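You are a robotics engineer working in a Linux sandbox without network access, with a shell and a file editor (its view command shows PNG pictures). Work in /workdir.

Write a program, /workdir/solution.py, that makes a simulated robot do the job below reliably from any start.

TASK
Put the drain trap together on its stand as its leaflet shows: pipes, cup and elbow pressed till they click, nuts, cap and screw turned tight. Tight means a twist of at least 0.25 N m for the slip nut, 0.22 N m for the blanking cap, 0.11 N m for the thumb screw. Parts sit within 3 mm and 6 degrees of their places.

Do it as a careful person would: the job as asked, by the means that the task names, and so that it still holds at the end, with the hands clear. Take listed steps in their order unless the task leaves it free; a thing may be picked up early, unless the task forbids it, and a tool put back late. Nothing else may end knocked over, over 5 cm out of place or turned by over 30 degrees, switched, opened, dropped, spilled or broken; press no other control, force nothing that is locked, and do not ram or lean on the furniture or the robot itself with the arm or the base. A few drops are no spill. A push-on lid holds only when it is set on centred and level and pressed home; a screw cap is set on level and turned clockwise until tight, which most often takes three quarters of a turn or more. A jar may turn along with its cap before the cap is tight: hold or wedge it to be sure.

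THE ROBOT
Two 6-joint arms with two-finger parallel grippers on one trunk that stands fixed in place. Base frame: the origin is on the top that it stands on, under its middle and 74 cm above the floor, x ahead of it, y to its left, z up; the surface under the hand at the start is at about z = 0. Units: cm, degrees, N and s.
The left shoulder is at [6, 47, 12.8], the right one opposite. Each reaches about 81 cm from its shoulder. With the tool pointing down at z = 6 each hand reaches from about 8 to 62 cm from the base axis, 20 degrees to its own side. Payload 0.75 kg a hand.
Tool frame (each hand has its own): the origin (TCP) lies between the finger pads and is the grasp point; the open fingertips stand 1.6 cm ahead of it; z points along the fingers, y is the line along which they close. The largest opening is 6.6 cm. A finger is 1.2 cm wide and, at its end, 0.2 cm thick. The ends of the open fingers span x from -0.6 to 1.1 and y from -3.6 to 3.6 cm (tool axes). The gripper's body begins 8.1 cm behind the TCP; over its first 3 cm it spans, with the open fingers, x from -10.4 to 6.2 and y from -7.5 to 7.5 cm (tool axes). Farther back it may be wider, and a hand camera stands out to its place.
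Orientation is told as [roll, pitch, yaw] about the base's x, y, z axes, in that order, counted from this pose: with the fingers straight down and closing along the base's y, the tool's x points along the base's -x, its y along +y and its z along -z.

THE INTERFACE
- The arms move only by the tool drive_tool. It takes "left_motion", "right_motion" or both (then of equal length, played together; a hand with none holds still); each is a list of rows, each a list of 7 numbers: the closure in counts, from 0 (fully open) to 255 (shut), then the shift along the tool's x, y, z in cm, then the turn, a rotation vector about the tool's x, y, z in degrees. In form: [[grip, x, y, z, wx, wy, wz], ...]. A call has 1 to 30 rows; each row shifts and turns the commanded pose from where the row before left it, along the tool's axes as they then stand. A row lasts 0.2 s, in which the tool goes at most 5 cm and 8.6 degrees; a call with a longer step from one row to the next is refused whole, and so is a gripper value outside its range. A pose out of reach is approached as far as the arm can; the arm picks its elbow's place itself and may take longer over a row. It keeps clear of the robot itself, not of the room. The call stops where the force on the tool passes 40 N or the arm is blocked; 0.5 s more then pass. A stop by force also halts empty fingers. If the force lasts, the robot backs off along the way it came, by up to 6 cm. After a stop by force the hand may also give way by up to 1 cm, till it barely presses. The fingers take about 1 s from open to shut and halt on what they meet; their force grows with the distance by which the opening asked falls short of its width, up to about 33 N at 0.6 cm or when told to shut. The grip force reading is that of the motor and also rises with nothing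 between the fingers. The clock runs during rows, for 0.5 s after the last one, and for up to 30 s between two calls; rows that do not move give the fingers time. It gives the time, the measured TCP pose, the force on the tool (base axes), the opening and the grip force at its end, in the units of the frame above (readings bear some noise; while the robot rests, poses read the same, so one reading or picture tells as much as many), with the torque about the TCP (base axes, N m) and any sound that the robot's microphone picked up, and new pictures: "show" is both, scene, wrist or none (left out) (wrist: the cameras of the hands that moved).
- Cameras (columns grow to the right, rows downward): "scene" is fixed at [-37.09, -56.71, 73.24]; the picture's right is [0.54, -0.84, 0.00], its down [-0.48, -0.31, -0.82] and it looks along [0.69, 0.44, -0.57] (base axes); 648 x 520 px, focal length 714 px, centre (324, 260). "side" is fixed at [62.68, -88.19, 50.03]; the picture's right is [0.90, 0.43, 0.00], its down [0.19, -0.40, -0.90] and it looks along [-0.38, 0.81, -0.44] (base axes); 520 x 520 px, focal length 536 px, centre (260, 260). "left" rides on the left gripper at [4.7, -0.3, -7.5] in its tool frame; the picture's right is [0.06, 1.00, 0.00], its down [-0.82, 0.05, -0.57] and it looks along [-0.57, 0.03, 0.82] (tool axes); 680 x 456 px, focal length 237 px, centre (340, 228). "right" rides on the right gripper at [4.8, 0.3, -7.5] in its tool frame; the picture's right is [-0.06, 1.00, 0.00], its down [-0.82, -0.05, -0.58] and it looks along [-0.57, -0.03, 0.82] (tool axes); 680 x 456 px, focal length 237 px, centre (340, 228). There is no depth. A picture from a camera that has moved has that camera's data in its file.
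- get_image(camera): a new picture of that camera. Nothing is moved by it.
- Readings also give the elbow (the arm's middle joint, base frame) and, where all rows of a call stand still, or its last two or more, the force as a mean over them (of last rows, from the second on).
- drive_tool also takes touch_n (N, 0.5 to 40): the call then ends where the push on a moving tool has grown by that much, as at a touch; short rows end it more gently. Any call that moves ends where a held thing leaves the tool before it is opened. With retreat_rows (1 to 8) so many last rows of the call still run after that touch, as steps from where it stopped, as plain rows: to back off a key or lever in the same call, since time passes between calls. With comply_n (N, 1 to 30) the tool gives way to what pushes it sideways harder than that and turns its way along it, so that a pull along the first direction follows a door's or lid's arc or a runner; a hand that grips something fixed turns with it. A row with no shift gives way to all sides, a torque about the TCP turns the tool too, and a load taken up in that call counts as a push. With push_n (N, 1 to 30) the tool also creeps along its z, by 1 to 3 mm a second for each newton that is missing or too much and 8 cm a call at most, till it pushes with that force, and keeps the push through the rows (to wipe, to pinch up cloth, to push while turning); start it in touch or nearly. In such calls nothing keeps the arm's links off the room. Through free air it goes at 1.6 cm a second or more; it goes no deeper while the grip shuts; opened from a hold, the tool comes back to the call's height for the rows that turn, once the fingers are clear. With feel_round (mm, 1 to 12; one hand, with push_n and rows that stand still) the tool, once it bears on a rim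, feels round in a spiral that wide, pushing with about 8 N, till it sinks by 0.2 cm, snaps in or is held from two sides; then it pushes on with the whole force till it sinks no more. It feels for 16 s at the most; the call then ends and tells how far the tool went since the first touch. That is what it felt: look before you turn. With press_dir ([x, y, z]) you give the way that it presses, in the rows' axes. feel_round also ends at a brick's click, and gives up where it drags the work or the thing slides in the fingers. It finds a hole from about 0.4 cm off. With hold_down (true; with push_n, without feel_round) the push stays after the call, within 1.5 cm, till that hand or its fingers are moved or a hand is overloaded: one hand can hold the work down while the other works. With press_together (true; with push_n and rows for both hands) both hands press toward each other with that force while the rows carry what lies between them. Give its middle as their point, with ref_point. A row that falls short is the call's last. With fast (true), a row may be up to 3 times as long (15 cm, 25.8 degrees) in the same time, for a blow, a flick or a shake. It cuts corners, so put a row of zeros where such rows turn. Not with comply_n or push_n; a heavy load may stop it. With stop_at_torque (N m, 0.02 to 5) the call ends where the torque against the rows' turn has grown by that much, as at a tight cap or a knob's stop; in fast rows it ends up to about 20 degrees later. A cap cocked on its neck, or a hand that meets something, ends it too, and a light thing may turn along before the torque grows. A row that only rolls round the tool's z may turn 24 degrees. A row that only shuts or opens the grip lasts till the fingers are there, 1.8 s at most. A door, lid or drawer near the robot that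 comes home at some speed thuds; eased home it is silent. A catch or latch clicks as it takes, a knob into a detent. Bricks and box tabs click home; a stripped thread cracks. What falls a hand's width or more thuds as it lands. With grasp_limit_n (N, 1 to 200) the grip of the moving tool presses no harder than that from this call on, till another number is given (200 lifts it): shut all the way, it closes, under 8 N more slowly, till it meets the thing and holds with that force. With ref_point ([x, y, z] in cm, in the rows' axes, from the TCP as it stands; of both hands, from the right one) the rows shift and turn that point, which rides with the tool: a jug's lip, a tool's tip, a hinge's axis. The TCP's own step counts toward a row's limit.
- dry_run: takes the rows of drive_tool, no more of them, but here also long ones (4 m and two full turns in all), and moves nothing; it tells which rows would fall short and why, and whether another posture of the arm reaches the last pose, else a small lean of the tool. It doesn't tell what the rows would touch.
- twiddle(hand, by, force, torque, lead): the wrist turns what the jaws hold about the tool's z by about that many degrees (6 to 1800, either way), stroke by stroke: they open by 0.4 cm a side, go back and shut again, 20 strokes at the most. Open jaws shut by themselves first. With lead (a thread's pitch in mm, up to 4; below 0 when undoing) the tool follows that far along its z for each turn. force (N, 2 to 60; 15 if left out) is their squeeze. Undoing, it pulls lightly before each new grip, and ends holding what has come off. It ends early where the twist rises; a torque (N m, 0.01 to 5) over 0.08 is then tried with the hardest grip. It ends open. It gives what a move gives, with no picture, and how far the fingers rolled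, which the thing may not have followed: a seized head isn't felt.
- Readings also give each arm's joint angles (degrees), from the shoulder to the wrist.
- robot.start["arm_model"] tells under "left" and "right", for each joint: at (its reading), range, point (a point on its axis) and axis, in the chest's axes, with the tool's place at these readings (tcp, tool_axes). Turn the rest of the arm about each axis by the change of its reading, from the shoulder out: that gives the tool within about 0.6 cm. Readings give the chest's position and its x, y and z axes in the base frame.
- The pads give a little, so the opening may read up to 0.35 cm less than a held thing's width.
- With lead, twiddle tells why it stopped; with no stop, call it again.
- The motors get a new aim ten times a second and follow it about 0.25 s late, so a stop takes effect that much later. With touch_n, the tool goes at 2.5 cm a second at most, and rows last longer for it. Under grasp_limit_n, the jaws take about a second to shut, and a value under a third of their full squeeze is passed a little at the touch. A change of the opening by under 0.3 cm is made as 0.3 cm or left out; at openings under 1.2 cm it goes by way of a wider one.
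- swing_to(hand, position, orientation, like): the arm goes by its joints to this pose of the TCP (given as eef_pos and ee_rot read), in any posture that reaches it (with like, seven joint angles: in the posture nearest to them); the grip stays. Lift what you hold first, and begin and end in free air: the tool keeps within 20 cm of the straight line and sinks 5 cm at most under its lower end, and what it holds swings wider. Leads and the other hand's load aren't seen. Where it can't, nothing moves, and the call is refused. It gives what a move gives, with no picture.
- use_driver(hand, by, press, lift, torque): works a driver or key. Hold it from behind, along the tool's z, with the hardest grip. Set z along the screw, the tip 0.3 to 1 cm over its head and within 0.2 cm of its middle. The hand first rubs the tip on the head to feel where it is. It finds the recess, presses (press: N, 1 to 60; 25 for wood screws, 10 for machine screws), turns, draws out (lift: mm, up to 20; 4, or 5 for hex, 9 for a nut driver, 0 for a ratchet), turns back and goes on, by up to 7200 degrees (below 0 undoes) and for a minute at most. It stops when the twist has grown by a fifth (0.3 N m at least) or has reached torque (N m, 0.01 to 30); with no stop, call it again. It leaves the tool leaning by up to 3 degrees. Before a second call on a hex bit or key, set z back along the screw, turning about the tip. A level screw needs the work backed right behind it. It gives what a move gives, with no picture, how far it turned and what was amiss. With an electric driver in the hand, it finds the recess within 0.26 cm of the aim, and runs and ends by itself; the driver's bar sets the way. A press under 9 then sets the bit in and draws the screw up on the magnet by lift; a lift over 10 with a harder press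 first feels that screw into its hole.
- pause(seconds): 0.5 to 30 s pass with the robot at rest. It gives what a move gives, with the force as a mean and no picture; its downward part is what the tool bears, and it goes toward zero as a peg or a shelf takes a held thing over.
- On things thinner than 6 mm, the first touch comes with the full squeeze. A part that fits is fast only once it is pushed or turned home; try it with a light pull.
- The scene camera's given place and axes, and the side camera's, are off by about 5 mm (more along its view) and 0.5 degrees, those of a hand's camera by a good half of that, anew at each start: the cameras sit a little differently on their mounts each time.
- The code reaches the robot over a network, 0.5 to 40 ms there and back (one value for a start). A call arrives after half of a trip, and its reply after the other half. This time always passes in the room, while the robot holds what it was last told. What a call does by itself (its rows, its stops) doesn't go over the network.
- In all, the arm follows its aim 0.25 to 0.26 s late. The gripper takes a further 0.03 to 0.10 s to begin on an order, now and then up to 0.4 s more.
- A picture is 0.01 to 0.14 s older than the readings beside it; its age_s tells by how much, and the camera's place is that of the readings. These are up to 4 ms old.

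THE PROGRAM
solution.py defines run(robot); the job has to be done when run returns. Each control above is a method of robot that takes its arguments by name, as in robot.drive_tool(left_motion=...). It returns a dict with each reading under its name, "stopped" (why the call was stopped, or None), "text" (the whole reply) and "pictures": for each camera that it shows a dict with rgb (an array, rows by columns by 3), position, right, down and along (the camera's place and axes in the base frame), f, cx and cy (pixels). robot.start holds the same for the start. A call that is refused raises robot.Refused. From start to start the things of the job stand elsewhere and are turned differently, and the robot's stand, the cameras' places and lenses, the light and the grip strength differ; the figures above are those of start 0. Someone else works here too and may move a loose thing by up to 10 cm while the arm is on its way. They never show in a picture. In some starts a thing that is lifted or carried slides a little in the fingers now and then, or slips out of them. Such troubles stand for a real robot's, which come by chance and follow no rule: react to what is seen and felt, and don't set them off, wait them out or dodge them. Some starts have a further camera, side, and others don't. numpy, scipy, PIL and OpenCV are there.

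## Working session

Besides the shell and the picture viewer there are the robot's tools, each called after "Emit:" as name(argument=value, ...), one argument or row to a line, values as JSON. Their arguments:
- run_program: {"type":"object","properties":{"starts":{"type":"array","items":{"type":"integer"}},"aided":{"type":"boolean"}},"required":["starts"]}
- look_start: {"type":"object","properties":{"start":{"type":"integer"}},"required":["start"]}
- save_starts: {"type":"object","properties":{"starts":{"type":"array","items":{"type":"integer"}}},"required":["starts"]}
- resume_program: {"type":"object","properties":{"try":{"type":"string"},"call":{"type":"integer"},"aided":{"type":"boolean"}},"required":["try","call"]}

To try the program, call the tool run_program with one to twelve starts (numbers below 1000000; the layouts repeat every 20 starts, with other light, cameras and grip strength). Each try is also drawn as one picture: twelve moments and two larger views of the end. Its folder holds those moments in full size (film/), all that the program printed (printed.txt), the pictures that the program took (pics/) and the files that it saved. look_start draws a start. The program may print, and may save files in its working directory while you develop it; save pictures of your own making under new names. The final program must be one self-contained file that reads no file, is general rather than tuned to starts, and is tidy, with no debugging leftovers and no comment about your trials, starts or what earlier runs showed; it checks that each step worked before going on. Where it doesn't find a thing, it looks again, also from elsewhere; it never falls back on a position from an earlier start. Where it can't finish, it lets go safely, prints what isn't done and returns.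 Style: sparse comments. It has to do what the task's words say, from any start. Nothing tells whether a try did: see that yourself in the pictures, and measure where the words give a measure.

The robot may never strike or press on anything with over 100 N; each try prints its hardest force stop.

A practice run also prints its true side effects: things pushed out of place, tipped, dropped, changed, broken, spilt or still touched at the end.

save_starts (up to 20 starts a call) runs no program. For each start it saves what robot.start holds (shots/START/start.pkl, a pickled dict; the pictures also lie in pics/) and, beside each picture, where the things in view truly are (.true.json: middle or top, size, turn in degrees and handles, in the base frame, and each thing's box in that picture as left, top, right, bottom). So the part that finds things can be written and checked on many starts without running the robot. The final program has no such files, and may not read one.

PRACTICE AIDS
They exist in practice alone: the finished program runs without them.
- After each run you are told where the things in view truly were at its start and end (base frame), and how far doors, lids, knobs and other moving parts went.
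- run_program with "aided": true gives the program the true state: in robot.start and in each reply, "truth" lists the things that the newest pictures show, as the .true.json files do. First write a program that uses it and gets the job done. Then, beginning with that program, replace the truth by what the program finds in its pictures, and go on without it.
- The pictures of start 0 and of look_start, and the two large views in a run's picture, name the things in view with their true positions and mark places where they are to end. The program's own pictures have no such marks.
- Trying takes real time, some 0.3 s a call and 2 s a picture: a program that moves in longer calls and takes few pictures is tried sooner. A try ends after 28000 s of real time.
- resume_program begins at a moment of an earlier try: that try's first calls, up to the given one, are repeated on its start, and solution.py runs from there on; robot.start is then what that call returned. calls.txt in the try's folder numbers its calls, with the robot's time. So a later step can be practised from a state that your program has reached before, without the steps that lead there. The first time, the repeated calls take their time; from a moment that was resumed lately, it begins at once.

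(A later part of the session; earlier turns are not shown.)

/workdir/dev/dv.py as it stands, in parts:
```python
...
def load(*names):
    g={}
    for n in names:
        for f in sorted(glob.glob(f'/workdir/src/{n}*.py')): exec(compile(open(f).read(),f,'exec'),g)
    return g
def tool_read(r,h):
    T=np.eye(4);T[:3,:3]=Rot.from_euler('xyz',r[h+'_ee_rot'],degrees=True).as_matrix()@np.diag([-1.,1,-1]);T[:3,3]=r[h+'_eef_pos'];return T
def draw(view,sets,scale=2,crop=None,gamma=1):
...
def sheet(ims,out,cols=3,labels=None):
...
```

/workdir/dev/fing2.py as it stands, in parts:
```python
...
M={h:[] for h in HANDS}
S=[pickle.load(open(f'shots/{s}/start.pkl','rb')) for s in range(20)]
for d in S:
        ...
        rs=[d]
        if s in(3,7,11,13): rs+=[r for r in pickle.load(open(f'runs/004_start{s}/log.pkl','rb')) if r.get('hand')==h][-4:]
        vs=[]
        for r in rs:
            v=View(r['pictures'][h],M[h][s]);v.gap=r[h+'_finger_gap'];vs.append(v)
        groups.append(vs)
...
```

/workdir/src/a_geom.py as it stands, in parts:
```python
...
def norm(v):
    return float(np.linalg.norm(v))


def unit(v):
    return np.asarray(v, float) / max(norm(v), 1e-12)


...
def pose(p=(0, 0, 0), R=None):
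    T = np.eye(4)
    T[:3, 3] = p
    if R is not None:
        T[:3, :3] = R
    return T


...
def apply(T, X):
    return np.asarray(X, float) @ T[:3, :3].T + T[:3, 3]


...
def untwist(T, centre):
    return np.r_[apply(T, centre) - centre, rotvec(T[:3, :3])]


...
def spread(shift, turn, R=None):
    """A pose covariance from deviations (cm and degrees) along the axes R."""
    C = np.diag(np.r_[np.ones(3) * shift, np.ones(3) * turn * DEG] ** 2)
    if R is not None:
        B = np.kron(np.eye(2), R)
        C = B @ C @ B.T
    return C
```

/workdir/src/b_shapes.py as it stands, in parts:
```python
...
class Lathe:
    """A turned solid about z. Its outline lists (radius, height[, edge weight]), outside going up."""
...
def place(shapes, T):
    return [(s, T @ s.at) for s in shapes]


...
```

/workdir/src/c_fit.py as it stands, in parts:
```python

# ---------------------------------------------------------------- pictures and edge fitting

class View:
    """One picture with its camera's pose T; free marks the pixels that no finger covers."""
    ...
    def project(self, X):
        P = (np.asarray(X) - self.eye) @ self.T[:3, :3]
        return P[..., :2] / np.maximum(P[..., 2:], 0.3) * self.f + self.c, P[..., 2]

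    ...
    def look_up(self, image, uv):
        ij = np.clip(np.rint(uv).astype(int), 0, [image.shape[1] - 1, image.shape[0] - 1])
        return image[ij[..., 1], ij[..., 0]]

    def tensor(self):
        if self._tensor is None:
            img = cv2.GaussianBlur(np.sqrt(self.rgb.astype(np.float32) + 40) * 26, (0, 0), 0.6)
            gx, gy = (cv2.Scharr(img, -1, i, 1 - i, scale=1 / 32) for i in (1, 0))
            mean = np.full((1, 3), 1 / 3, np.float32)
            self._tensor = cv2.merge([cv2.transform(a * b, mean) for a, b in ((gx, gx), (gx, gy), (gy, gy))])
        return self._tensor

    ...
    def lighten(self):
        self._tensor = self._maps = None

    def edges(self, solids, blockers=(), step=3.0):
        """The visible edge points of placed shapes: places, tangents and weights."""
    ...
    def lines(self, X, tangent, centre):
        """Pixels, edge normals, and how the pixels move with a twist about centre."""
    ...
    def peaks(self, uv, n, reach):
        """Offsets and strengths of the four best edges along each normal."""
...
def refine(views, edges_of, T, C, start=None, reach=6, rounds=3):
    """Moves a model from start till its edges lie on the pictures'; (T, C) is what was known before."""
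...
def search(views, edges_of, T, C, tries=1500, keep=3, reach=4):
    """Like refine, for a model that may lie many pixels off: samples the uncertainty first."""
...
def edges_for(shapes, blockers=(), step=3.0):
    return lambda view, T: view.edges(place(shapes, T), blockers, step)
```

View /workdir/v/a.png

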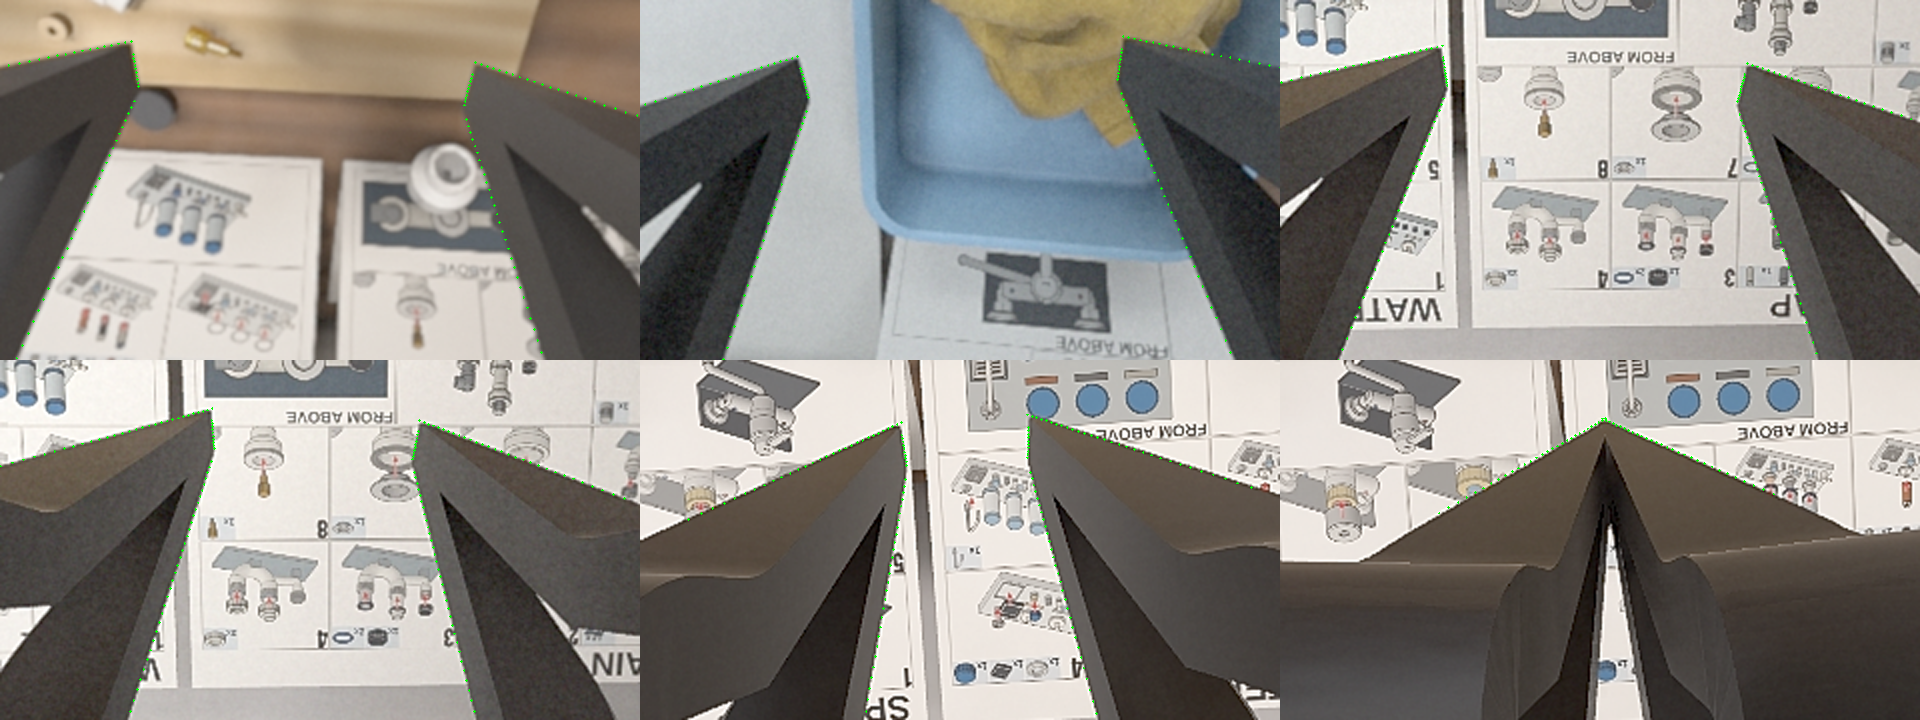

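```bash
cd /workdir; cat > src/d_hand.py <<'E'


# ---------------------------------------------------------------- the fingers as the hand camera sees them

# Points of one finger in tool axes, with y counted outward from its gripping face.
FINGER_EDGES = np.array([[(0.67, 0, 1.555), (0.0, 0, 1.535)], [(-0.18, 0.017, 1.26), (-2.37, 0.63, -4.77)],
                         [(0.96, -0.03, 1.49), (1.81, 1.84, -2.73)]])
FINGER_HULL = np.array([(0.85, 0, 1.58), (-0.15, 0, 1.55), (-2.7, 0.7, -5.7), (2.25, 2.4, -4.0), (1.95, 0.55, -3.85),
                        (2.55, 0.6, -5.9), (2.5, 7, -4.8), (-2.7, 7, -6.5)])


def finger_points(points, gap, side):
    return (points + [0, gap / 2, 0]) * [1, side, 1]


def finger_edges(view, T):
    X, tangent = [], []
    for side in (-1, 1):
        for (a, b), n in zip(finger_points(FINGER_EDGES, view.gap, side), (10, 40, 30)):
            X.append(np.linspace(a, b, n))
            tangent.append(np.tile(unit(b - a), (n, 1)))
    X = np.concatenate(X)
    return apply(T, X), np.concatenate(tangent) @ T[:3, :3].T, np.ones(len(X))


def hand_view(picture, mount, tool, gap):
    view = View(picture, mount)
    for side in (-1, 1):
        hull = cv2.convexHull(np.rint(view.project(finger_points(FINGER_HULL, gap, side))[0]).astype(np.int32))
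        cv2.fillConvexPoly(view.free, hull, 0)
        cv2.polylines(view.free, [hull], True, 0, 5)
    view.T = tool @ mount
    return view
E
cat >> dev/dv.py <<'E'
def mount_of(g,r,h):
    M=g['inv'](tool_read(r,h))@g['View'](r['pictures'][h]).T
    v=g['View'](r['pictures'][h],M);v.gap=r[h+'_finger_gap']
    f=g['search']([v],g['finger_edges'],np.eye(4),g['spread'](0.25,0.25))
    return g['inv'](f.T)@M
E
cat > dev/w1.py <<'E'
from dv import *
G=load('a','b','c','d');globals().update(G)
def ring(ri,ro,z0,z1,p): return Lathe([(ri,z0,.3),(ro,z0,.5),(ro,z1),(ri,z1)],pose(p))
W=[Box((-8,-34,0),(18,34,.9),1,.3),Box((-5,-12,.9),(5,12,1.9),1,.5),ring(1.6,2,1.8,2.4,(-3.5,28,0)),ring(1.6,2,1.8,2.4,(-3.5,-28,0)),ring(2.05,2.8,1.8,2.2,(-3.5,20,0)),ring(.65,1.25,1.8,2.2,(-3.5,-20,0))]
out=[];ims=[]
for s in(3,7,11,13):
    st=pickle.load(open(f'shots/{s}/start.pkl','rb'));L=pickle.load(open(f'runs/004_start{s}/log.pkl','rb'))
    Tw=pose((27.3 if s==11 else 32.3,-5.5,0))
    for h in HANDS:
        M=mount_of(G,st,h);E=np.eye(4)
        for k,r in enumerate([st]+[r for r in L if r.get('hand')==h][:11]):
            Tt=tool_read(r,h);v=hand_view(r['pictures'][h],M,Tt,r[h+'_finger_gap']);c=Tt[:3,3]
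            t0=time.time()
            ef=lambda view,T:view.edges(place(W,T@pose(-c)@Tw))
            f=search([v],ef,pose(c),spread(.5,2.5),tries=6000,keep=5)
            D=inv(f.T@pose(-c));d=untwist(D,c)
            print(s,h,k,np.round(r[h+'_joint angles']).astype(int),'sc %.2f n %d'%(f.score,f.count),d[:3].round(2),(d[3:]/DEG).round(1),'tool',(Tt[:3,:3].T@d[3:]/DEG).round(1),'%.2f'%(time.time()-t0))
            out.append(dict(s=s,h=h,k=k,true=D@Tt,read=Tt,M=M,r=r,Tw=Tw,score=f.score))
            if s==3 and k in(1,3,6): ims.append(draw(v,[ef(v,f.T)[0]],1))
sheet(ims,'v/a.png')
pickle.dump(out,open('dev/cal.pkl','wb'))
E
python3 dev/w1.py | head -72
```

```text
3 left 0 [50  4  0 82  0 95 50] sc 0.71 n 323 [ 0.2  -0.01 -0.02] [ 0.7 -1.7 -2.1] tool [-0.7 -1.7  2.1] 0.05
3 left 1 [50 12  0 76  0 92 50] sc 0.68 n 290 [ 0.1  -0.05 -0.06] [ 0.8 -1.9 -2.2] tool [-0.8 -1.9  2.2] 0.04
3 left 2 [55 23  0 70  0 87 55] sc 0.64 n 350 [ 0.06  0.05 -0.02] [ 0.2 -2.  -2.5] tool [-0.2 -2.   2.5] 0.06
3 left 3 [55 24  0 70  0 86  6] sc 0.72 n 224 [ 0.13 -0.08  0.09] [ 0.5 -1.6 -2.5] tool [-1.5 -0.7  2.5] 0.05
3 left 4 [ 55  24   0  70   0  87 -55] sc 0.57 n 381 [-0.38 -0.08 -0.2 ] [ 0.3 -3.  -2.2] tool [-2.7  1.3  2.2] 0.04
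3 left 5 [ 55  24   0  70   0  86 105] sc 0.69 n 222 [ 0.13 -0.08  0.08] [ 0.3 -1.6 -2.5] tool [ 1.  -1.3  2.5] 0.04
3 left 6 [ 46  12   0  93  27  70 -14] sc 0.64 n 317 [-0.02  0.08 -0.16] [ 0.6 -1.9 -2.2] tool [-1.4  0.3  2.6] 0.05
3 left 7 [ 39  -1   0 109  37  65 -30] sc 0.63 n 385 [-0.17 -0.02 -0.62] [ 0.6 -2.5 -2.2] tool [-1.4  0.4  3. ] 0.04
3 left 8 [37 19  0 81  0 80 37] sc 0.77 n 43 [-0.05  0.08 -0.  ] [ 0.7 -2.1 -3. ] tool [-0.7 -2.1  3. ] 0.03
3 left 9 [ 35  22   0  73   0  85 -55] sc 0.56 n 369 [ 0.17 -0.13 -0.01] [ 1.3 -1.3 -2.4] tool [-1.2  1.3  2.4] 0.04
3 left 10 [ 32   4   0 107   0  70 -58] sc 0.68 n 414 [ 0.06 -0.02  0.03] [ 1.3 -1.6 -3. ] tool [-1.6  1.4  2.9] 0.04
3 left 11 [27 14  0 95  9 89 25] sc 0.61 n 298 [ 0.06  0.04 -0.11] [ 1.2 -1.4 -3. ] tool [-2.2 -1.3  2.4] 0.04
3 right 0 [ 54  30   0  44   0 107  54] sc 0.71 n 405 [-0.05 -0.25  0.16] [1.4 2.  2.1] tool [-1.4  2.  -2.1] 0.04
3 right 1 [50 11  0 77  0 92 50] sc 0.73 n 364 [-0.14 -0.08  0.13] [1.5 2.  1.5] tool [-1.5  2.  -1.5] 0.04
3 right 2 [55 23  0 70  0 87 55] sc 0.63 n 329 [-0.1  -0.    0.16] [1.1 2.1 1.3] tool [-1.1  2.1 -1.3] 0.05
3 right 3 [55 23  0 70  0 86  5] sc 0.81 n 168 [-0.05 -0.17  0.25] [1.3 2.4 1.2] tool [-2.7  0.6 -1.2] 0.04
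3 right 4 [ 56  23   0  70   0  86 -54] sc 0.70 n 311 [-0.1  -0.13  0.25] [1.  2.4 1.2] tool [-1.9 -1.8 -1.2] 0.04
3 right 5 [ 55  23   0  70   0  86 105] sc 0.72 n 158 [-0.03 -0.16  0.23] [1.5 2.3 1.3] tool [ 0.8  2.6 -1.3] 0.04
3 right 6 [ 46  12   0  93  27  70 -15] sc 0.70 n 321 [0.11 0.04 0.62] [2.1 1.3 0.8] tool [-2.5 -0.5 -0.6] 0.05
3 right 7 [ 39  -2   0 109  37  65 -30] sc 0.72 n 316 [0.24 0.01 0.7 ] [2.4 0.9 0.6] tool [-2.3 -1.2 -0.5] 0.04
3 right 8 [37 19  0 81  1 80 36] sc 0.78 n 97 [-0.28 -0.32  0.27] [2.7 1.3 1.1] tool [-2.7  1.3 -1.1] 0.04
3 right 9 [ 35  21   0  73   0  85 -55] sc 0.63 n 344 [ 0.09 -0.11  0.07] [1.9 2.2 1.3] tool [-2.2 -1.9 -1.2] 0.04
3 right 10 [ 32   4   0 107   1  70 -58] sc 0.59 n 423 [-0.1   0.02  0.09] [1.9 1.8 0.7] tool [-1.8 -1.9 -0.7] 0.06
3 right 11 [27 13  0 95  9 89 25] sc 0.68 n 272 [-0.05  0.11  0.22] [2.9 1.3 0.7] tool [-2.5  1.3 -1.6] 0.05
7 left 0 [51 10  0 73  0 97 51] sc 0.73 n 327 [-0.45 -0.24  0.15] [-3.8  2.   2.6] tool [ 3.8  2.  -2.6] 0.04
7 left 1 [50 11  0 76  0 92 50] sc 0.69 n 318 [-0.42 -0.26  0.17] [-3.9  2.   2.9] tool [ 3.9  1.9 -2.9] 0.04
7 left 2 [55 23  0 71  0 86 55] sc 0.60 n 377 [-0.42 -0.09  0.19] [-3.9  2.2  3.4] tool [ 3.9  2.2 -3.4] 0.05
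7 left 3 [55 23  0 70  0 86  6] sc 0.72 n 220 [-0.48 -0.23  0.23] [-3.4  2.2  3.5] tool [ 3.8 -1.2 -3.5] 0.05
7 left 4 [ 55  23   0  70   0  86 -55] sc 0.62 n 350 [-0.38 -0.21  0.3 ] [-3.3  2.5  3.3] tool [ 1.2 -3.9 -3.3] 0.04
7 left 5 [ 55  23   0  70   0  86 105] sc 0.71 n 220 [-0.38 -0.12  0.25] [-3.7  2.3  3.3] tool [ 0.6  4.3 -3.3] 0.04
7 left 6 [ 46  12   0  93  27  70 -15] sc 0.63 n 288 [ 0.02 -0.23  0.66] [-3.5  2.4  4.7] tool [ 3.2 -3.2 -4.4] 0.04
7 left 7 [ 39  -2   0 109  37  65 -30] sc 0.62 n 393 [ 0.26 -0.33  0.34] [-3.8  2.   4.6] tool [ 2.3 -4.3 -4. ] 0.04
7 left 8 [37 19  0 81  0 80 37] sc 0.76 n 61 [-0.04 -0.21  0.1 ] [-4.1  1.4  3.7] tool [ 4.1  1.4 -3.8] 0.03
7 left 9 [ 36  22   0  73   0  85 -55] sc 0.54 n 407 [-0.24 -0.28  0.2 ] [-4.   1.1  3.5] tool [ 1.1 -4.  -3.5] 0.05
7 left 10 [ 32   4   0 107   0  70 -58] sc 0.69 n 412 [-0.31 -0.39  0.2 ] [-3.7  0.8  4.5] tool [ 0.8 -3.8 -4.4] 0.04
7 left 11 [27 14  0 95  9 89 25] sc 0.61 n 310 [-0.2  -0.47  0.19] [-3.2  0.2  4.4] tool [ 4.5  0.2 -3.1] 0.04
7 right 0 [51 14  0 69  0 98 51] sc 0.71 n 424 [-0.61  0.52  0.33] [4.4 1.8 0.1] tool [-4.4  1.8 -0.1] 0.05
7 right 1 [50 11  0 77  0 92 49] sc 0.71 n 414 [-0.58  0.55  0.34] [ 4.4  1.9 -0.3] tool [-4.4  1.9  0.3] 0.04
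7 right 2 [55 23  0 71  0 86 55] sc 0.64 n 367 [-0.6   0.54  0.35] [ 4.2  2.2 -0.7] tool [-4.2  2.2  0.7] 0.06
7 right 3 [55 23  0 70  0 86  6] sc 0.73 n 162 [-0.53  0.55  0.48] [ 4.   2.5 -0.7] tool [-4.5 -1.4  0.8] 0.04
7 right 4 [ 55  23   0  70   0  86 -55] sc 0.74 n 299 [-0.63  0.66  0.44] [ 3.8  2.1 -0.6] tool [-0.7 -4.3  0.6] 0.04
7 right 5 [ 55  23   0  70   0  86 105] sc 0.76 n 160 [-0.56  0.41  0.4 ] [ 4.4  2.2 -0.6] tool [-1.2  4.8  0.6] 0.05
7 right 6 [ 46  12   0  93  27  70 -14] sc 0.66 n 301 [-0.02  0.61  1.07] [ 4.   1.2 -2.2] tool [-3.1 -3.2  1.6] 0.06
7 right 7 [ 40  -2   0 109  37  65 -30] sc 0.69 n 312 [0.22 0.41 1.23] [ 3.9  0.7 -2.6] tool [-2.  -4.   1.7] 0.04
7 right 8 [37 18  0 82  0 80 37] sc 0.74 n 87 [-0.44  0.32  0.34] [ 4.8  0.4 -0.9] tool [-4.8  0.4  0.9] 0.03
7 right 9 [ 36  21   0  73   0  85 -54] sc 0.62 n 305 [-0.2   0.4   0.26] [ 4.4  1.  -0.8] tool [-1.1 -4.4  0.8] 0.04
7 right 10 [ 32   4   0 108   0  69 -58] sc 0.58 n 409 [-0.19  0.55  0.29] [ 4.2  0.6 -1.8] tool [-0.6 -4.3  1.7] 0.06
7 right 11 [27 14  0 95  9 89 25] sc 0.68 n 287 [-0.19  0.58  0.2 ] [ 4.8 -0.1 -2. ] tool [-5.1 -0.2  0.3] 0.04
11 left 0 [52 16  0 65  0 99 52] sc 0.68 n 182 [-0.38 -0.56 -0.05] [-2.4 -1.8  0.4] tool [ 2.4 -1.8 -0.4] 0.03
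11 left 1 [50 13  0 76  0 92 50] sc 0.67 n 163 [-0.42 -0.48 -0.06] [-2.4 -2.1  0.5] tool [ 2.4 -2.1 -0.5] 0.04
11 left 2 [55 23  0 70  0 87 55] sc 0.66 n 186 [-0.3  -0.68  0.02] [-2.3 -1.5  0.6] tool [ 2.3 -1.5 -0.6] 0.05
11 left 3 [55 23  0 70  0 87  5] sc 0.81 n 139 [-0.22 -0.6  -0.02] [-2.4 -1.   0.4] tool [ 0.7 -2.5 -0.4] 0.04
11 left 4 [ 55  23   0  70   0  86 -54] sc 0.53 n 394 [-0.57 -0.6  -0.17] [-2.4 -1.8  0.4] tool [-2.5 -1.6 -0.4] 0.05
11 left 5 [ 55  23   0  70   0  86 105] sc 0.61 n 230 [-0.22 -0.6  -0.02] [-2.3 -1.4  0.4] tool [ 2.5  0.9 -0.4] 0.03
11 left 6 [ 46  12   0  93  27  70 -14] sc 0.78 n 165 [-0.03 -0.39  0.1 ] [-1.5 -1.3  1.8] tool [-0.4 -2.5 -0.8] 0.04
11 left 7 [ 39  -1   0 109  37  65 -31] sc 0.64 n 272 [ 0.02 -0.19  0.05] [-1.  -1.4  2.2] tool [-1.1 -2.4 -0.9] 0.03
11 left 8 [37 19  0 81  0 80 36] sc 0.72 n 48 [ 0.12 -0.34 -0.1 ] [-2.  -1.6  0.4] tool [ 2.  -1.6 -0.4] 0.03
11 left 9 [ 35  21   0  73   0  85 -55] sc 0.57 n 336 [-0.05 -0.52  0.03] [-1.6 -1.8  0.5] tool [-1.8 -1.6 -0.5] 0.04
11 left 10 [ 32   4   0 107   0  70 -58] sc 0.50 n 292 [-0.29 -0.41  0.1 ] [-1.4 -2.3  0.6] tool [-2.3 -1.4 -0.6] 0.04
11 left 11 [27 14  0 95  9 89 25] sc 0.68 n 107 [-0.09 -0.31 -0.21] [-1.2 -2.4  0.7] tool [ 1.3 -2.4 -0.2] 0.04
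11 right 0 [51 14  0 68  0 99 51] sc 0.68 n 163 [-0.01  0.27  0.07] [-0.8 -2.1  0.9] tool [ 0.8 -2.1 -0.9] 0.04
11 right 1 [50 11  0 77  0 92 50] sc 0.74 n 136 [0.04 0.24 0.07] [-0.9 -2.1  1. ] tool [ 0.9 -2.1 -1. ] 0.04
11 right 2 [55 23  0 70  0 87 55] sc 0.66 n 102 [0.07 0.31 0.05] [-0.6 -2.   1.3] tool [ 0.6 -2.  -1.3] 0.04
11 right 3 [55 23  0 70  0 86  5] sc 0.77 n 131 [0.09 0.27 0.12] [-0.6 -1.9  1.3] tool [ 1.8 -0.8 -1.3] 0.04
11 right 4 [ 55  23   0  70   0  86 -55] sc 0.64 n 330 [-0.    0.37  0.1 ] [-0.5 -2.   1.4] tool [ 1.7  1.2 -1.4] 0.04
11 right 5 [ 55  23   0  70   0  86 105] sc 0.68 n 141 [0.08 0.23 0.09] [-0.4 -1.8  1.4] tool [-1.1 -1.5 -1.4] 0.04
11 right 6 [ 46  12   0  93  27  70 -15] sc 0.73 n 164 [-0.06  0.24 -0.14] [-0.9 -2.   1.3] tool [ 1.9  0.2 -1.8] 0.04
11 right 7 [ 39  -2   0 109  37  65 -30] sc 0.68 n 250 [-0.08  0.11 -0.16] [-1.1 -1.8  1.3] tool [ 1.6  0.7 -1.8] 0.04
11 right 8 [37 18  0 82  0 80 37] sc 0.77 n 60 [0.14 0.01 0.05] [-0.9 -1.8  1.7] tool [ 0.9 -1.8 -1.7] 0.03
11 right 9 [ 35  21   0  73   0  85 -54] sc 0.70 n 222 [ 0.22  0.19 -0.11] [-1.2 -1.4  1.4] tool [ 1.4  1.2 -1.4] 0.05
11 right 10 [ 32   4   0 108   0  69 -58] sc 0.48 n 383 [0.13 0.12 0.04] [-1.2 -1.7  2. ] tool [ 1.7  1.2 -2. ] 0.04
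11 right 11 [27 13  0 95 10 89 25] sc 0.66 n 122 [-0.01  0.03 -0.16] [-1.8 -1.8  1.5] tool [ 2.2 -1.8 -0.8] 0.04Exception ignored on flushing sys.stdout:
BrokenPipeError: [Errno 32] Broken pipe
```

View /workdir/v/a.png

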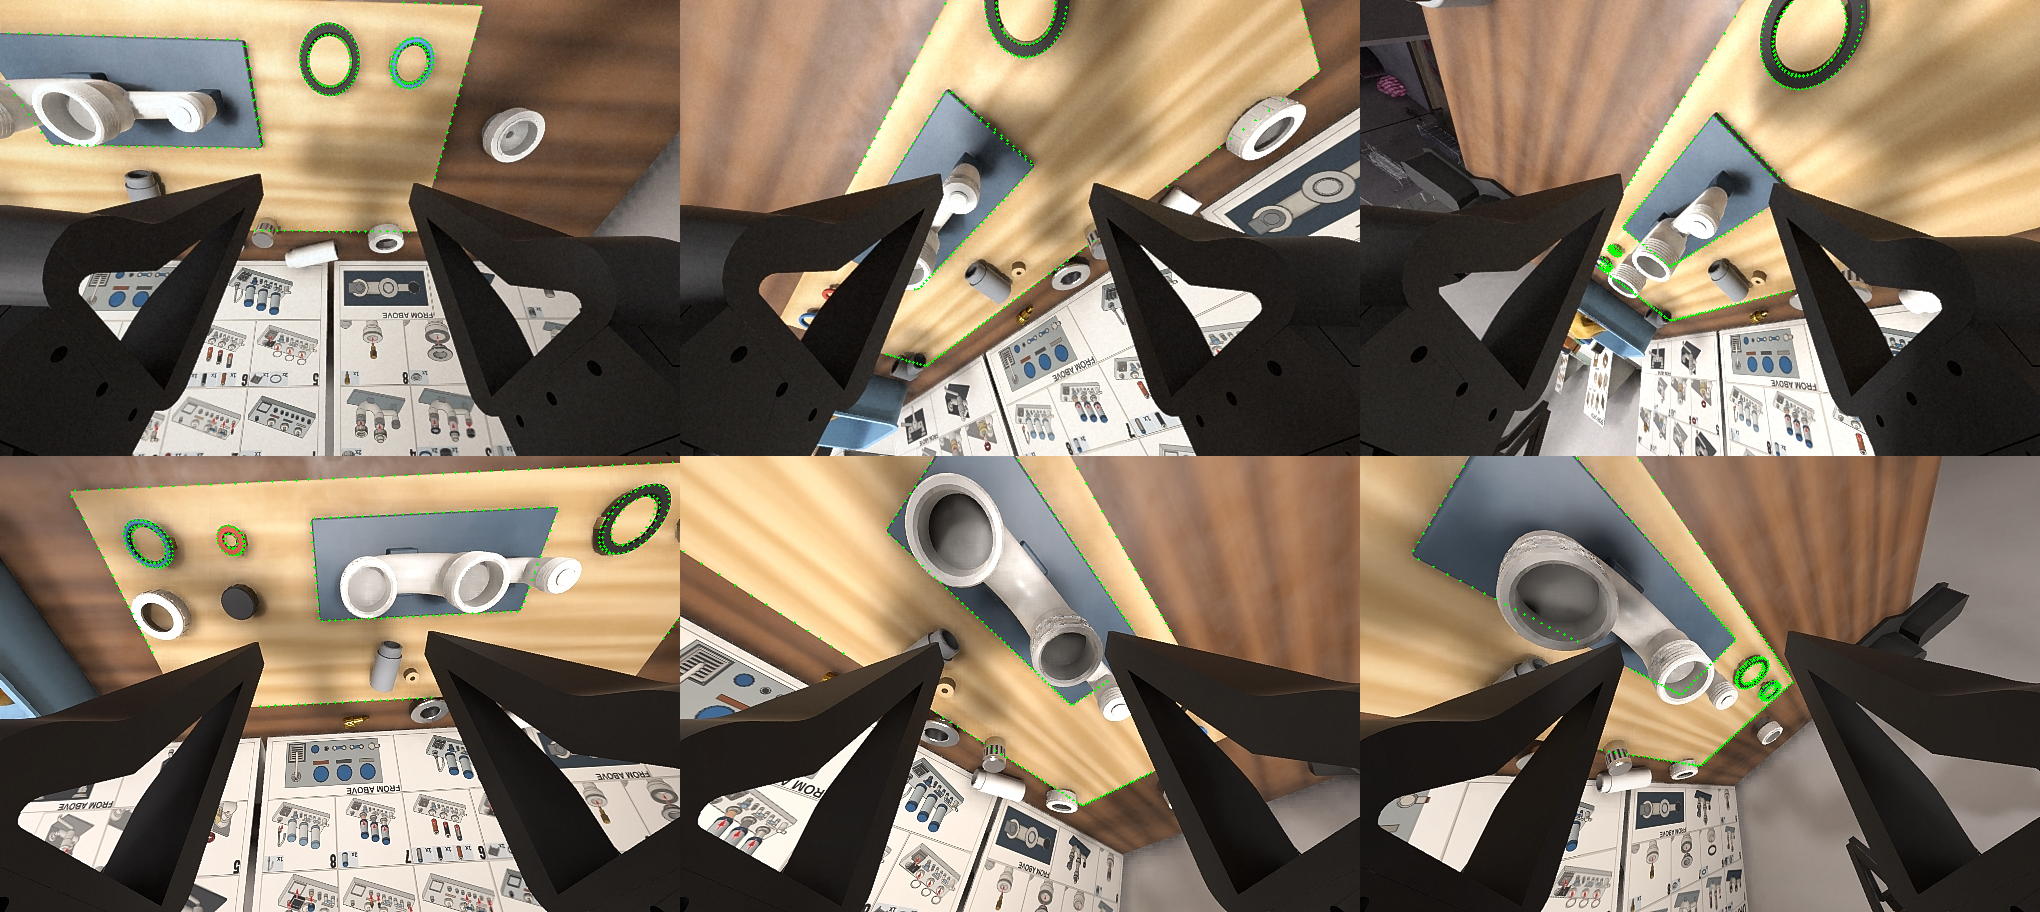

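```bash
cd /workdir; python3 dev/w1.py > /dev/null; cat >> dev/dv.py <<'E'
def hough(views,Ts,rs,zs,n=48):
    """mean edge evidence for circles (r,z) about the z axis of Ts"""
    acc=np.zeros((len(zs),len(rs)));cnt=np.zeros_like(acc)
    th=np.arange(n)*2*np.pi/n
    Z,R,TH=np.meshgrid(zs,rs,th,indexing='ij')
    X=np.stack([R*np.cos(TH),R*np.sin(TH),Z],-1).reshape(-1,3);t=np.stack([-np.sin(TH),np.cos(TH),0*Z],-1).reshape(-1,3)
    for v,T in zip(views,Ts):
        Xw=X@T[:3,:3].T+T[:3,3];uv,dep=v.project(Xw);u2=v.project(Xw+1e-3*t@T[:3,:3].T)[0]-uv
        nn=np.c_[-u2[:,1],u2[:,0]]/(np.linalg.norm(u2,axis=1)[:,None]+1e-12)
        def g(o):
            at=(uv+o*nn).astype(np.float32).reshape(-1,n,2)
            J=cv2.remap(v.tensor(),at,None,cv2.INTER_LINEAR).reshape(-1,3)
            a=J[:,0]*nn[:,0]**2+2*J[:,1]*nn[:,0]*nn[:,1]+J[:,2]*nn[:,1]**2
            return a,J
        a,J=g(0);s=np.maximum(3*a-2*(J[:,0]+J[:,2]),0);s=s/(s+25)*np.clip(a/(np.maximum(g(-1)[0],g(1)[0])+1e-3),0,1.3)**2
        ok=(v.look_up(v.free,uv)>0)&(dep>2)
        acc+=(s*ok).reshape(len(zs),len(rs),n).mean(2);cnt+=ok.reshape(len(zs),len(rs),n).mean(2)
    return acc/np.maximum(cnt,1e-6)
def show_map(H,rs,zs,px=100,outline=None):
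    im=cv2.applyColorMap((255*np.clip((H-np.percentile(H,30))/(H.max()-np.percentile(H,30)),0,1)).astype(np.uint8),cv2.COLORMAP_INFERNO)[::-1,:,::-1]
    k=px*(rs[1]-rs[0]);im=cv2.resize(np.ascontiguousarray(im),None,fx=k,fy=k,interpolation=cv2.INTER_LINEAR)
    to=lambda r,z:(int((r-rs[0])*px+k/2),int((zs[-1]-z)*px+k/2))
    for z in np.arange(np.ceil(zs[0]*2)/2,zs[-1],.5): cv2.putText(im,'%.1f'%z,to(rs[0],z-.04),0,.4,(255,255,255));cv2.line(im,to(rs[0]+.3,z),to(rs[0]+.4,z),(255,255,255))
    for r in np.arange(np.ceil(rs[0]*2)/2,rs[-1],.5): cv2.line(im,to(r,zs[0]),to(r,zs[0]+.1),(255,255,255));cv2.putText(im,'%.1f'%r,to(r-.1,zs[0]+.13),0,.4,(255,255,255))
    if outline is not None: cv2.polylines(im,[np.array([to(*p[:2]) for p in outline])],True,(0,255,0),1)
    return im
def hpeaks(H,rs,zs,k=8):
    m=(H==cv2.dilate(H,np.ones((7,5))));i,j=np.nonzero(m);o=np.argsort(-H[i,j])[:k]
    return [(round(float(rs[j[a]]),2),round(float(zs[i[a]]),2),round(float(H[i[a],j[a]]),2)) for a in o]
E
cat > dev/w2.py <<'E'
from dv import *
G=load('a','b','c','d');globals().update(G)
cal=pickle.load(open('dev/cal.pkl','rb'))
V=[]
for c in cal:
    if 1<=c['k']<=7 and c['s'] in(3,7):
        V.append(hand_view(c['r']['pictures'][c['h']],c['M'],inv(c['Tw'])@c['true'],6.6))
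ims=[]
for y,z,ri,ro in((1,10.9,1.65,2.05),(-7.5,9.4,1.65,2.05),(8.5,8.5,.6,1.25)):
    vs=[v for v in V if norm(v.eye-(0,y,z))<22]
    sh=[Lathe([(ri,-.5,0),(ro,-.5,0),(ro,0),(ri,0)])]
    f=search(vs,edges_for(sh),pose((0,y,z)),spread((.1,.5,.8),.01),tries=4000,keep=5);print(f.T[:3,3],f.score,len(vs))
    rs=np.arange(0.2,2.6,.02);zs=np.arange(z-4,z+1.5,.02)
    H=hough(vs,[pose((*f.T[:2,3],0))]*len(vs),rs,zs,36);print(hpeaks(H,rs,zs));ims.append(show_map(H,rs,zs,140))
sheet(ims,'v/a.png')
E
python3 dev/w2.py
```

```text
[ 0.012  1.09  10.909] 0.43627041550567647 19Traceback (most recent call last):
  File "/workdir/dev/w2.py", line 14, in <module>
    H=hough(vs,[pose((*f.T[:2,3],0))]*len(vs),rs,zs,36);print(hpeaks(H,rs,zs));ims.append(show_map(H,rs,zs,140))
  File "/workdir/dev/dv.py", line 53, in hough
    a,J=g(0);s=np.maximum(3*a-2*(J[:,0]+J[:,2]),0);s=s/(s+25)*np.clip(a/(np.maximum(g(-1)[0],g(1)[0])+1e-3),0,1.3)**2
        ~^^^
  File "/workdir/dev/dv.py", line 50, in g
    J=cv2.remap(v.tensor(),at,None,cv2.INTER_LINEAR).reshape(-1,3)
      ~~~~~~~~~^^^^^^^^^^^^^^^^^^^^^^^^^^^^^^^^^^^^^
cv2.error: OpenCV(4.12.0) /io/opencv/modules/imgproc/src/imgwarp.cpp:1713: error: (-215:Assertion failed) dst.cols < SHRT_MAX && dst.rows < SHRT_MAX && src.cols < SHRT_MAX && src.rows < SHRT_MAX in function 'remap'
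```

View /workdir/v/a.png

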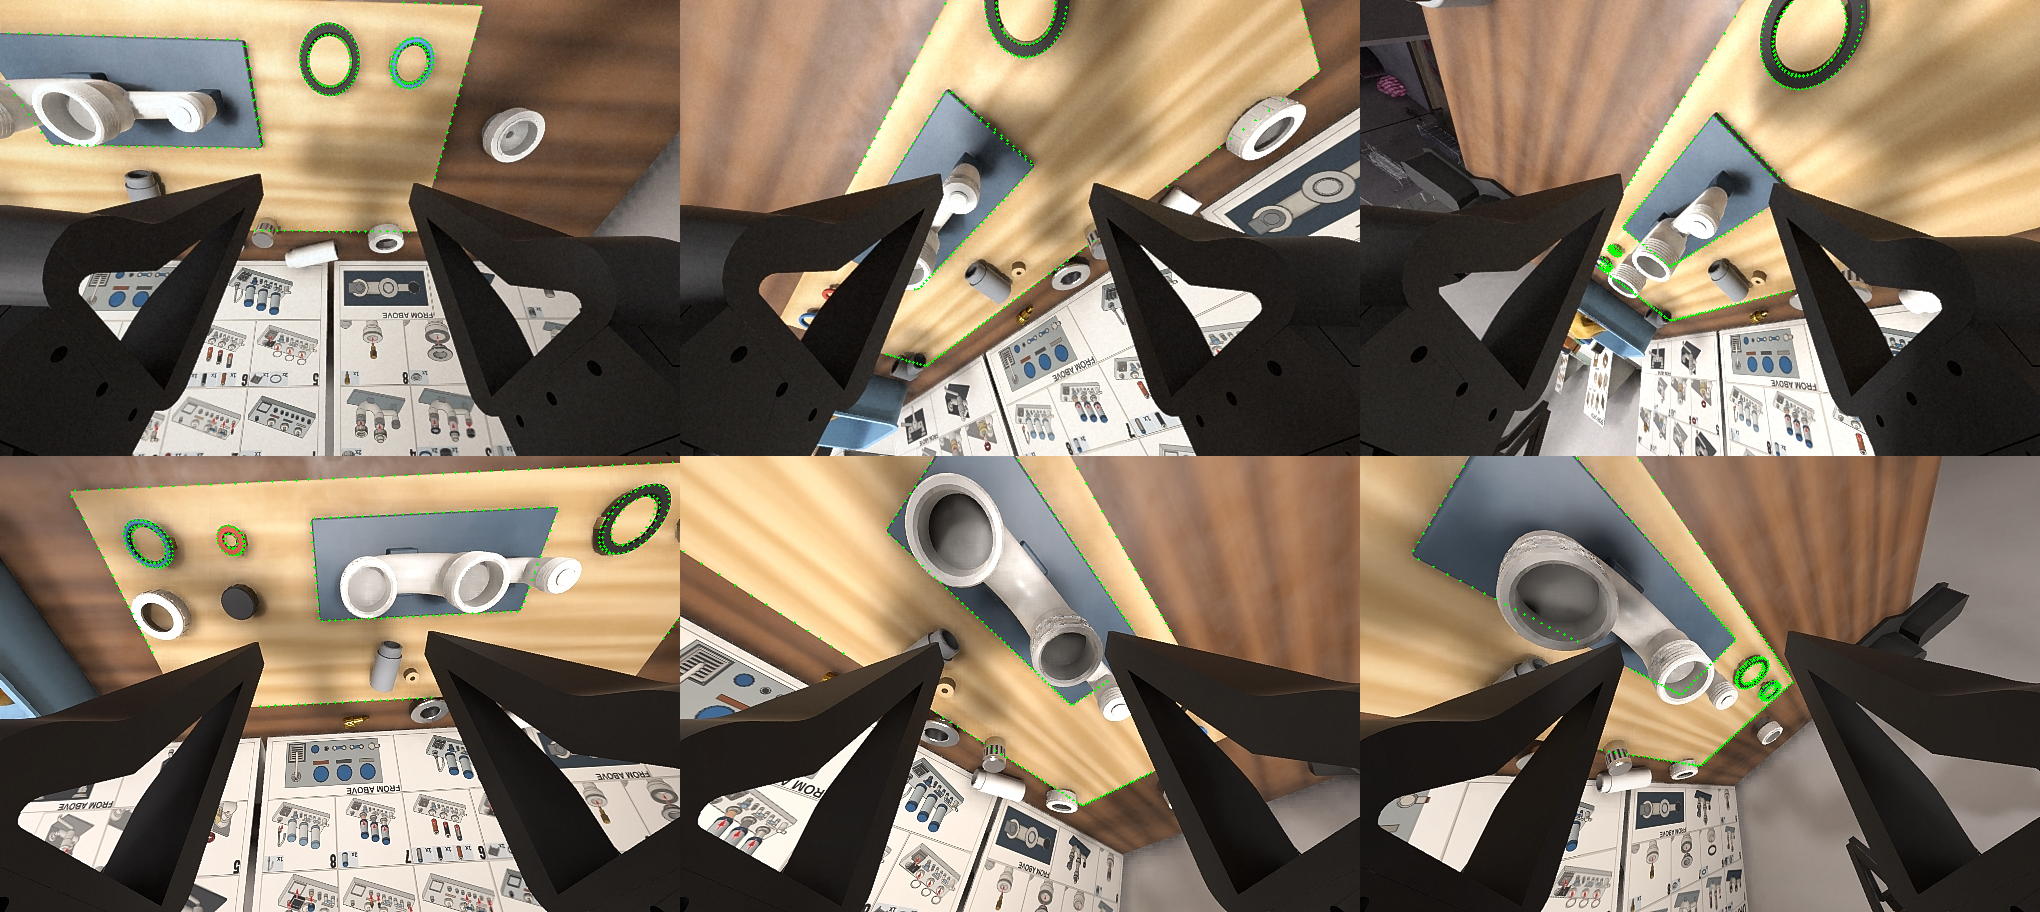

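```bash
cd /workdir; sed -i 's/reshape(-1,n,2)/reshape(len(zs),-1,2)/' dev/dv.py; cat >> dev/dv.py <<'E'
def total_score(make,P,items,sig=.8):
    sh=make(P);a=b=0
    for v,T,blk in items:
        X,t,w=v.edges([(s,T@s.at) for s in sh],blk,4.)
        if not len(X): continue
        uv,n,_=v.lines(X,t,T[:3,3]);o,s=v.peaks(uv,n,3)
        a+=(s*np.exp(-.5*(o/sig)**2)).max(1)@w-.3*w.sum();b+=w.sum()
    return a,b
def tune(make,P,items,keys,steps=(.08,.04,.02)):
    for st in steps:
        for k in keys:
            xs=P[k]+st*np.arange(-2,3);ys=[total_score(make,{**P,k:x},items)[0] for x in xs]
            P[k]=round(float(xs[int(np.argmax(ys))]),3)
    a,b=total_score(make,P,items);return a/b+.3
E
cat > dev/w2.py <<'E'
from dv import *
G=load('a','b','c','d');globals().update(G)
cal=pickle.load(open('dev/cal.pkl','rb'))
V=[]
for c in cal:
    if 1<=c['k']<=7 and c['s'] in(3,7):
        V.append(hand_view(c['r']['pictures'][c['h']],c['M'],inv(c['Tw'])@c['true'],6.6))
L=pickle.load(open('runs/003_start3/log.pkl','rb'));st=pickle.load(open('shots/3/start.pkl','rb'));M=mount_of(G,st,'right')
def ring(ri,ro,z0,z1,p): return Lathe([(ri,z0,.3),(ro,z0,.5),(ro,z1),(ri,z1)],pose(p))
def make(P):
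    g=type('P',(),P)
    return [Box((-8,-34,0),(18,34,.9),1,.3),Box((-g.px,-g.py,.9),(g.px,g.py,g.pz),1,.5),ring(g.si,g.so,1.8,2.4,(-3.5,28,0)),ring(g.si,g.so,1.8,2.4,(-3.5,-28,0)),ring(g.gi,g.go,1.8,2.2,(-3.5,20,0)),ring(g.wi,g.wo,1.8,2.2,(-3.5,-20,0)),
     Lathe([(0,g.mz-3.3,0),(g.ro,g.mz-3.3,0),(g.ro,g.mz-.1,.5),(g.ro-.1,g.mz,.5),(g.ri,g.mz),(g.ri,g.mz-2,0),(0,g.mz-2)],pose((0,g.my,0))),
     Lathe([(0,g.rz-3.3,0),(g.ro,g.rz-3.3,0),(g.ro,g.rz-.1,.5),(g.ro-.1,g.rz,.5),(g.ri,g.rz),(g.ri,g.rz-2,0),(0,g.rz-2)],pose((0,g.ry,0))),
     Lathe([(0,g.bz-2,0),(g.bo,g.bz-2,0),(g.bo,g.bz),(g.bi,g.bz,.5),(g.bi,g.bt),(0,g.bt)],pose((0,g.by,0)))]
P=dict(px=5,py=12,pz=1.9,si=1.6,so=2,gi=2.05,go=2.8,wi=.65,wo=1.25,ro=2.05,ri=1.65,mz=10.9,my=1.09,rz=9.4,ry=-7.5,bz=8.5,bt=8.8,bo=1.25,bi=.6,by=8.5)
W=make(P)
for r in L[-6:]:
    Tt=tool_read(r,'right');v=hand_view(r['pictures']['right'],M,pose((-32.3,5.5,0))@Tt,6.6);c=Tt[:3,3]-(32.3,-5.5,0)
    f=search([v],lambda view,T:view.edges(place(W[:7],T@pose(-c))),pose(c),spread(.5,2.5),tries=6000,keep=5);v.T=inv(f.T@pose(-c))@v.T;V.append(v)
for y,z,ri,ro in((-7.5,9.4,1.65,2.05),(8.5,8.5,.6,1.25)):
    vs=[v for v in V if norm(v.eye-(0,y,z))<22]
    f=search(vs,edges_for([Lathe([(ri,-.5,0),(ro,-.5,0),(ro,0),(ri,0)])]),pose((0,y,z)),spread((.05,.5,.8),.01),tries=4000,keep=8);print(f.T[:3,3],f.score,len(vs))
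    if y<0: P['ry'],P['rz']=f.T[1:3,3]
    else: P['by'],P['bz']=f.T[1:3,3];P['bt']=P['bz']+.3
for it in range(3):
    print(tune(make,P,[(v,np.eye(4),[]) for v in V],list(P),(.06,.02) if it==0 else (.02,)),P)
    W=make(P)
    for v in V:
        c=v.eye.copy();f=refine([v],lambda view,T:view.edges(place(W,T@pose(-c))),pose(c),spread(.3,1),reach=3);v.T=inv(f.T@pose(-c))@v.T
ims=[]
for y,z in((P['my'],P['mz']),(P['ry'],P['rz']),(P['by'],P['bz'])):
    vs=[v for v in V if norm(v.eye-(0,y,z))<18]
    rs=np.arange(0.2,2.6,.02);zs=np.arange(z-3.5,z+1,.02)
    H=hough(vs,[pose((0,y,0))]*len(vs),rs,zs,36);print(hpeaks(H,rs,zs));ims.append(show_map(H,rs,zs,130))
v=V[-3];uv=v.project(np.array([0,0,7.]))[0];ims.append(draw(v,[v.edges(place(W,np.eye(4)))[0]],2.4,(uv[0]-170,uv[1]-120,uv[0]+170,uv[1]+120))[::-1,::-1])
cv2.imwrite('v/a.png',np.hstack([i[:570] for i in ims])[...,::-1])
for v in V: v.lighten()
pickle.dump([(v.rgb,v.T,v.free) for v in V],open('dev/standviews.pkl','wb'))
E
time python3 dev/w2.py
```

```text
[ 0.011 -7.463 10.949] 0.439722129896568 20
[0.004 8.61  9.473] 0.4438133626853806 22
0.5736042015601226 {'px': 5.0, 'py': 12.0, 'pz': 1.88, 'si': 1.66, 'so': 2.04, 'gi': 1.95, 'go': 2.86, 'wi': 0.73, 'wo': 1.27, 'ro': 2.17, 'ri': 1.63, 'mz': 10.88, 'my': 1.07, 'rz': 10.909, 'ry': -7.463, 'bz': 9.473, 'bt': 9.613, 'bo': 1.29, 'bi': 0.64, 'by': 8.59}
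0.6260754242238126 {'px': 5.0, 'py': 11.98, 'pz': 1.88, 'si': 1.66, 'so': 2.04, 'gi': 1.93, 'go': 2.88, 'wi': 0.73, 'wo': 1.29, 'ro': 2.17, 'ri': 1.63, 'mz': 10.86, 'my': 1.07, 'rz': 10.889, 'ry': -7.463, 'bz': 9.473, 'bt': 9.653, 'bo': 1.27, 'bi': 0.66, 'by': 8.59}
0.6266932227914015 {'px': 5.0, 'py': 11.98, 'pz': 1.88, 'si': 1.66, 'so': 2.04, 'gi': 1.93, 'go': 2.88, 'wi': 0.73, 'wo': 1.27, 'ro': 2.17, 'ri': 1.63, 'mz': 10.86, 'my': 1.07, 'rz': 10.869, 'ry': -7.463, 'bz': 9.473, 'bt': 9.653, 'bo': 1.27, 'bi': 0.66, 'by': 8.59}
[(1.64, 10.8, 1.38), (2.16, 10.8, 0.93), (2.06, 10.98, 0.82), (1.8, 10.96, 0.73), (2.16, 8.98, 0.58), (1.66, 8.94, 0.55), (2.18, 10.36, 0.44), (2.18, 10.06, 0.43)]
[(1.64, 10.81, 1.41), (1.8, 10.97, 0.93), (2.16, 10.79, 0.92), (2.06, 10.97, 0.91), (1.64, 8.97, 0.73), (2.16, 8.99, 0.48), (2.18, 9.15, 0.45), (2.18, 9.89, 0.45)]
[(1.26, 9.49, 1.04), (0.66, 9.47, 0.65), (1.38, 9.19, 0.58), (1.34, 8.25, 0.5), (0.54, 9.71, 0.5), (1.18, 5.97, 0.38), (1.26, 6.73, 0.36), (1.36, 8.75, 0.34)]
real	0m37.867s
user	0m44.507s
sys	0m0.675s
```

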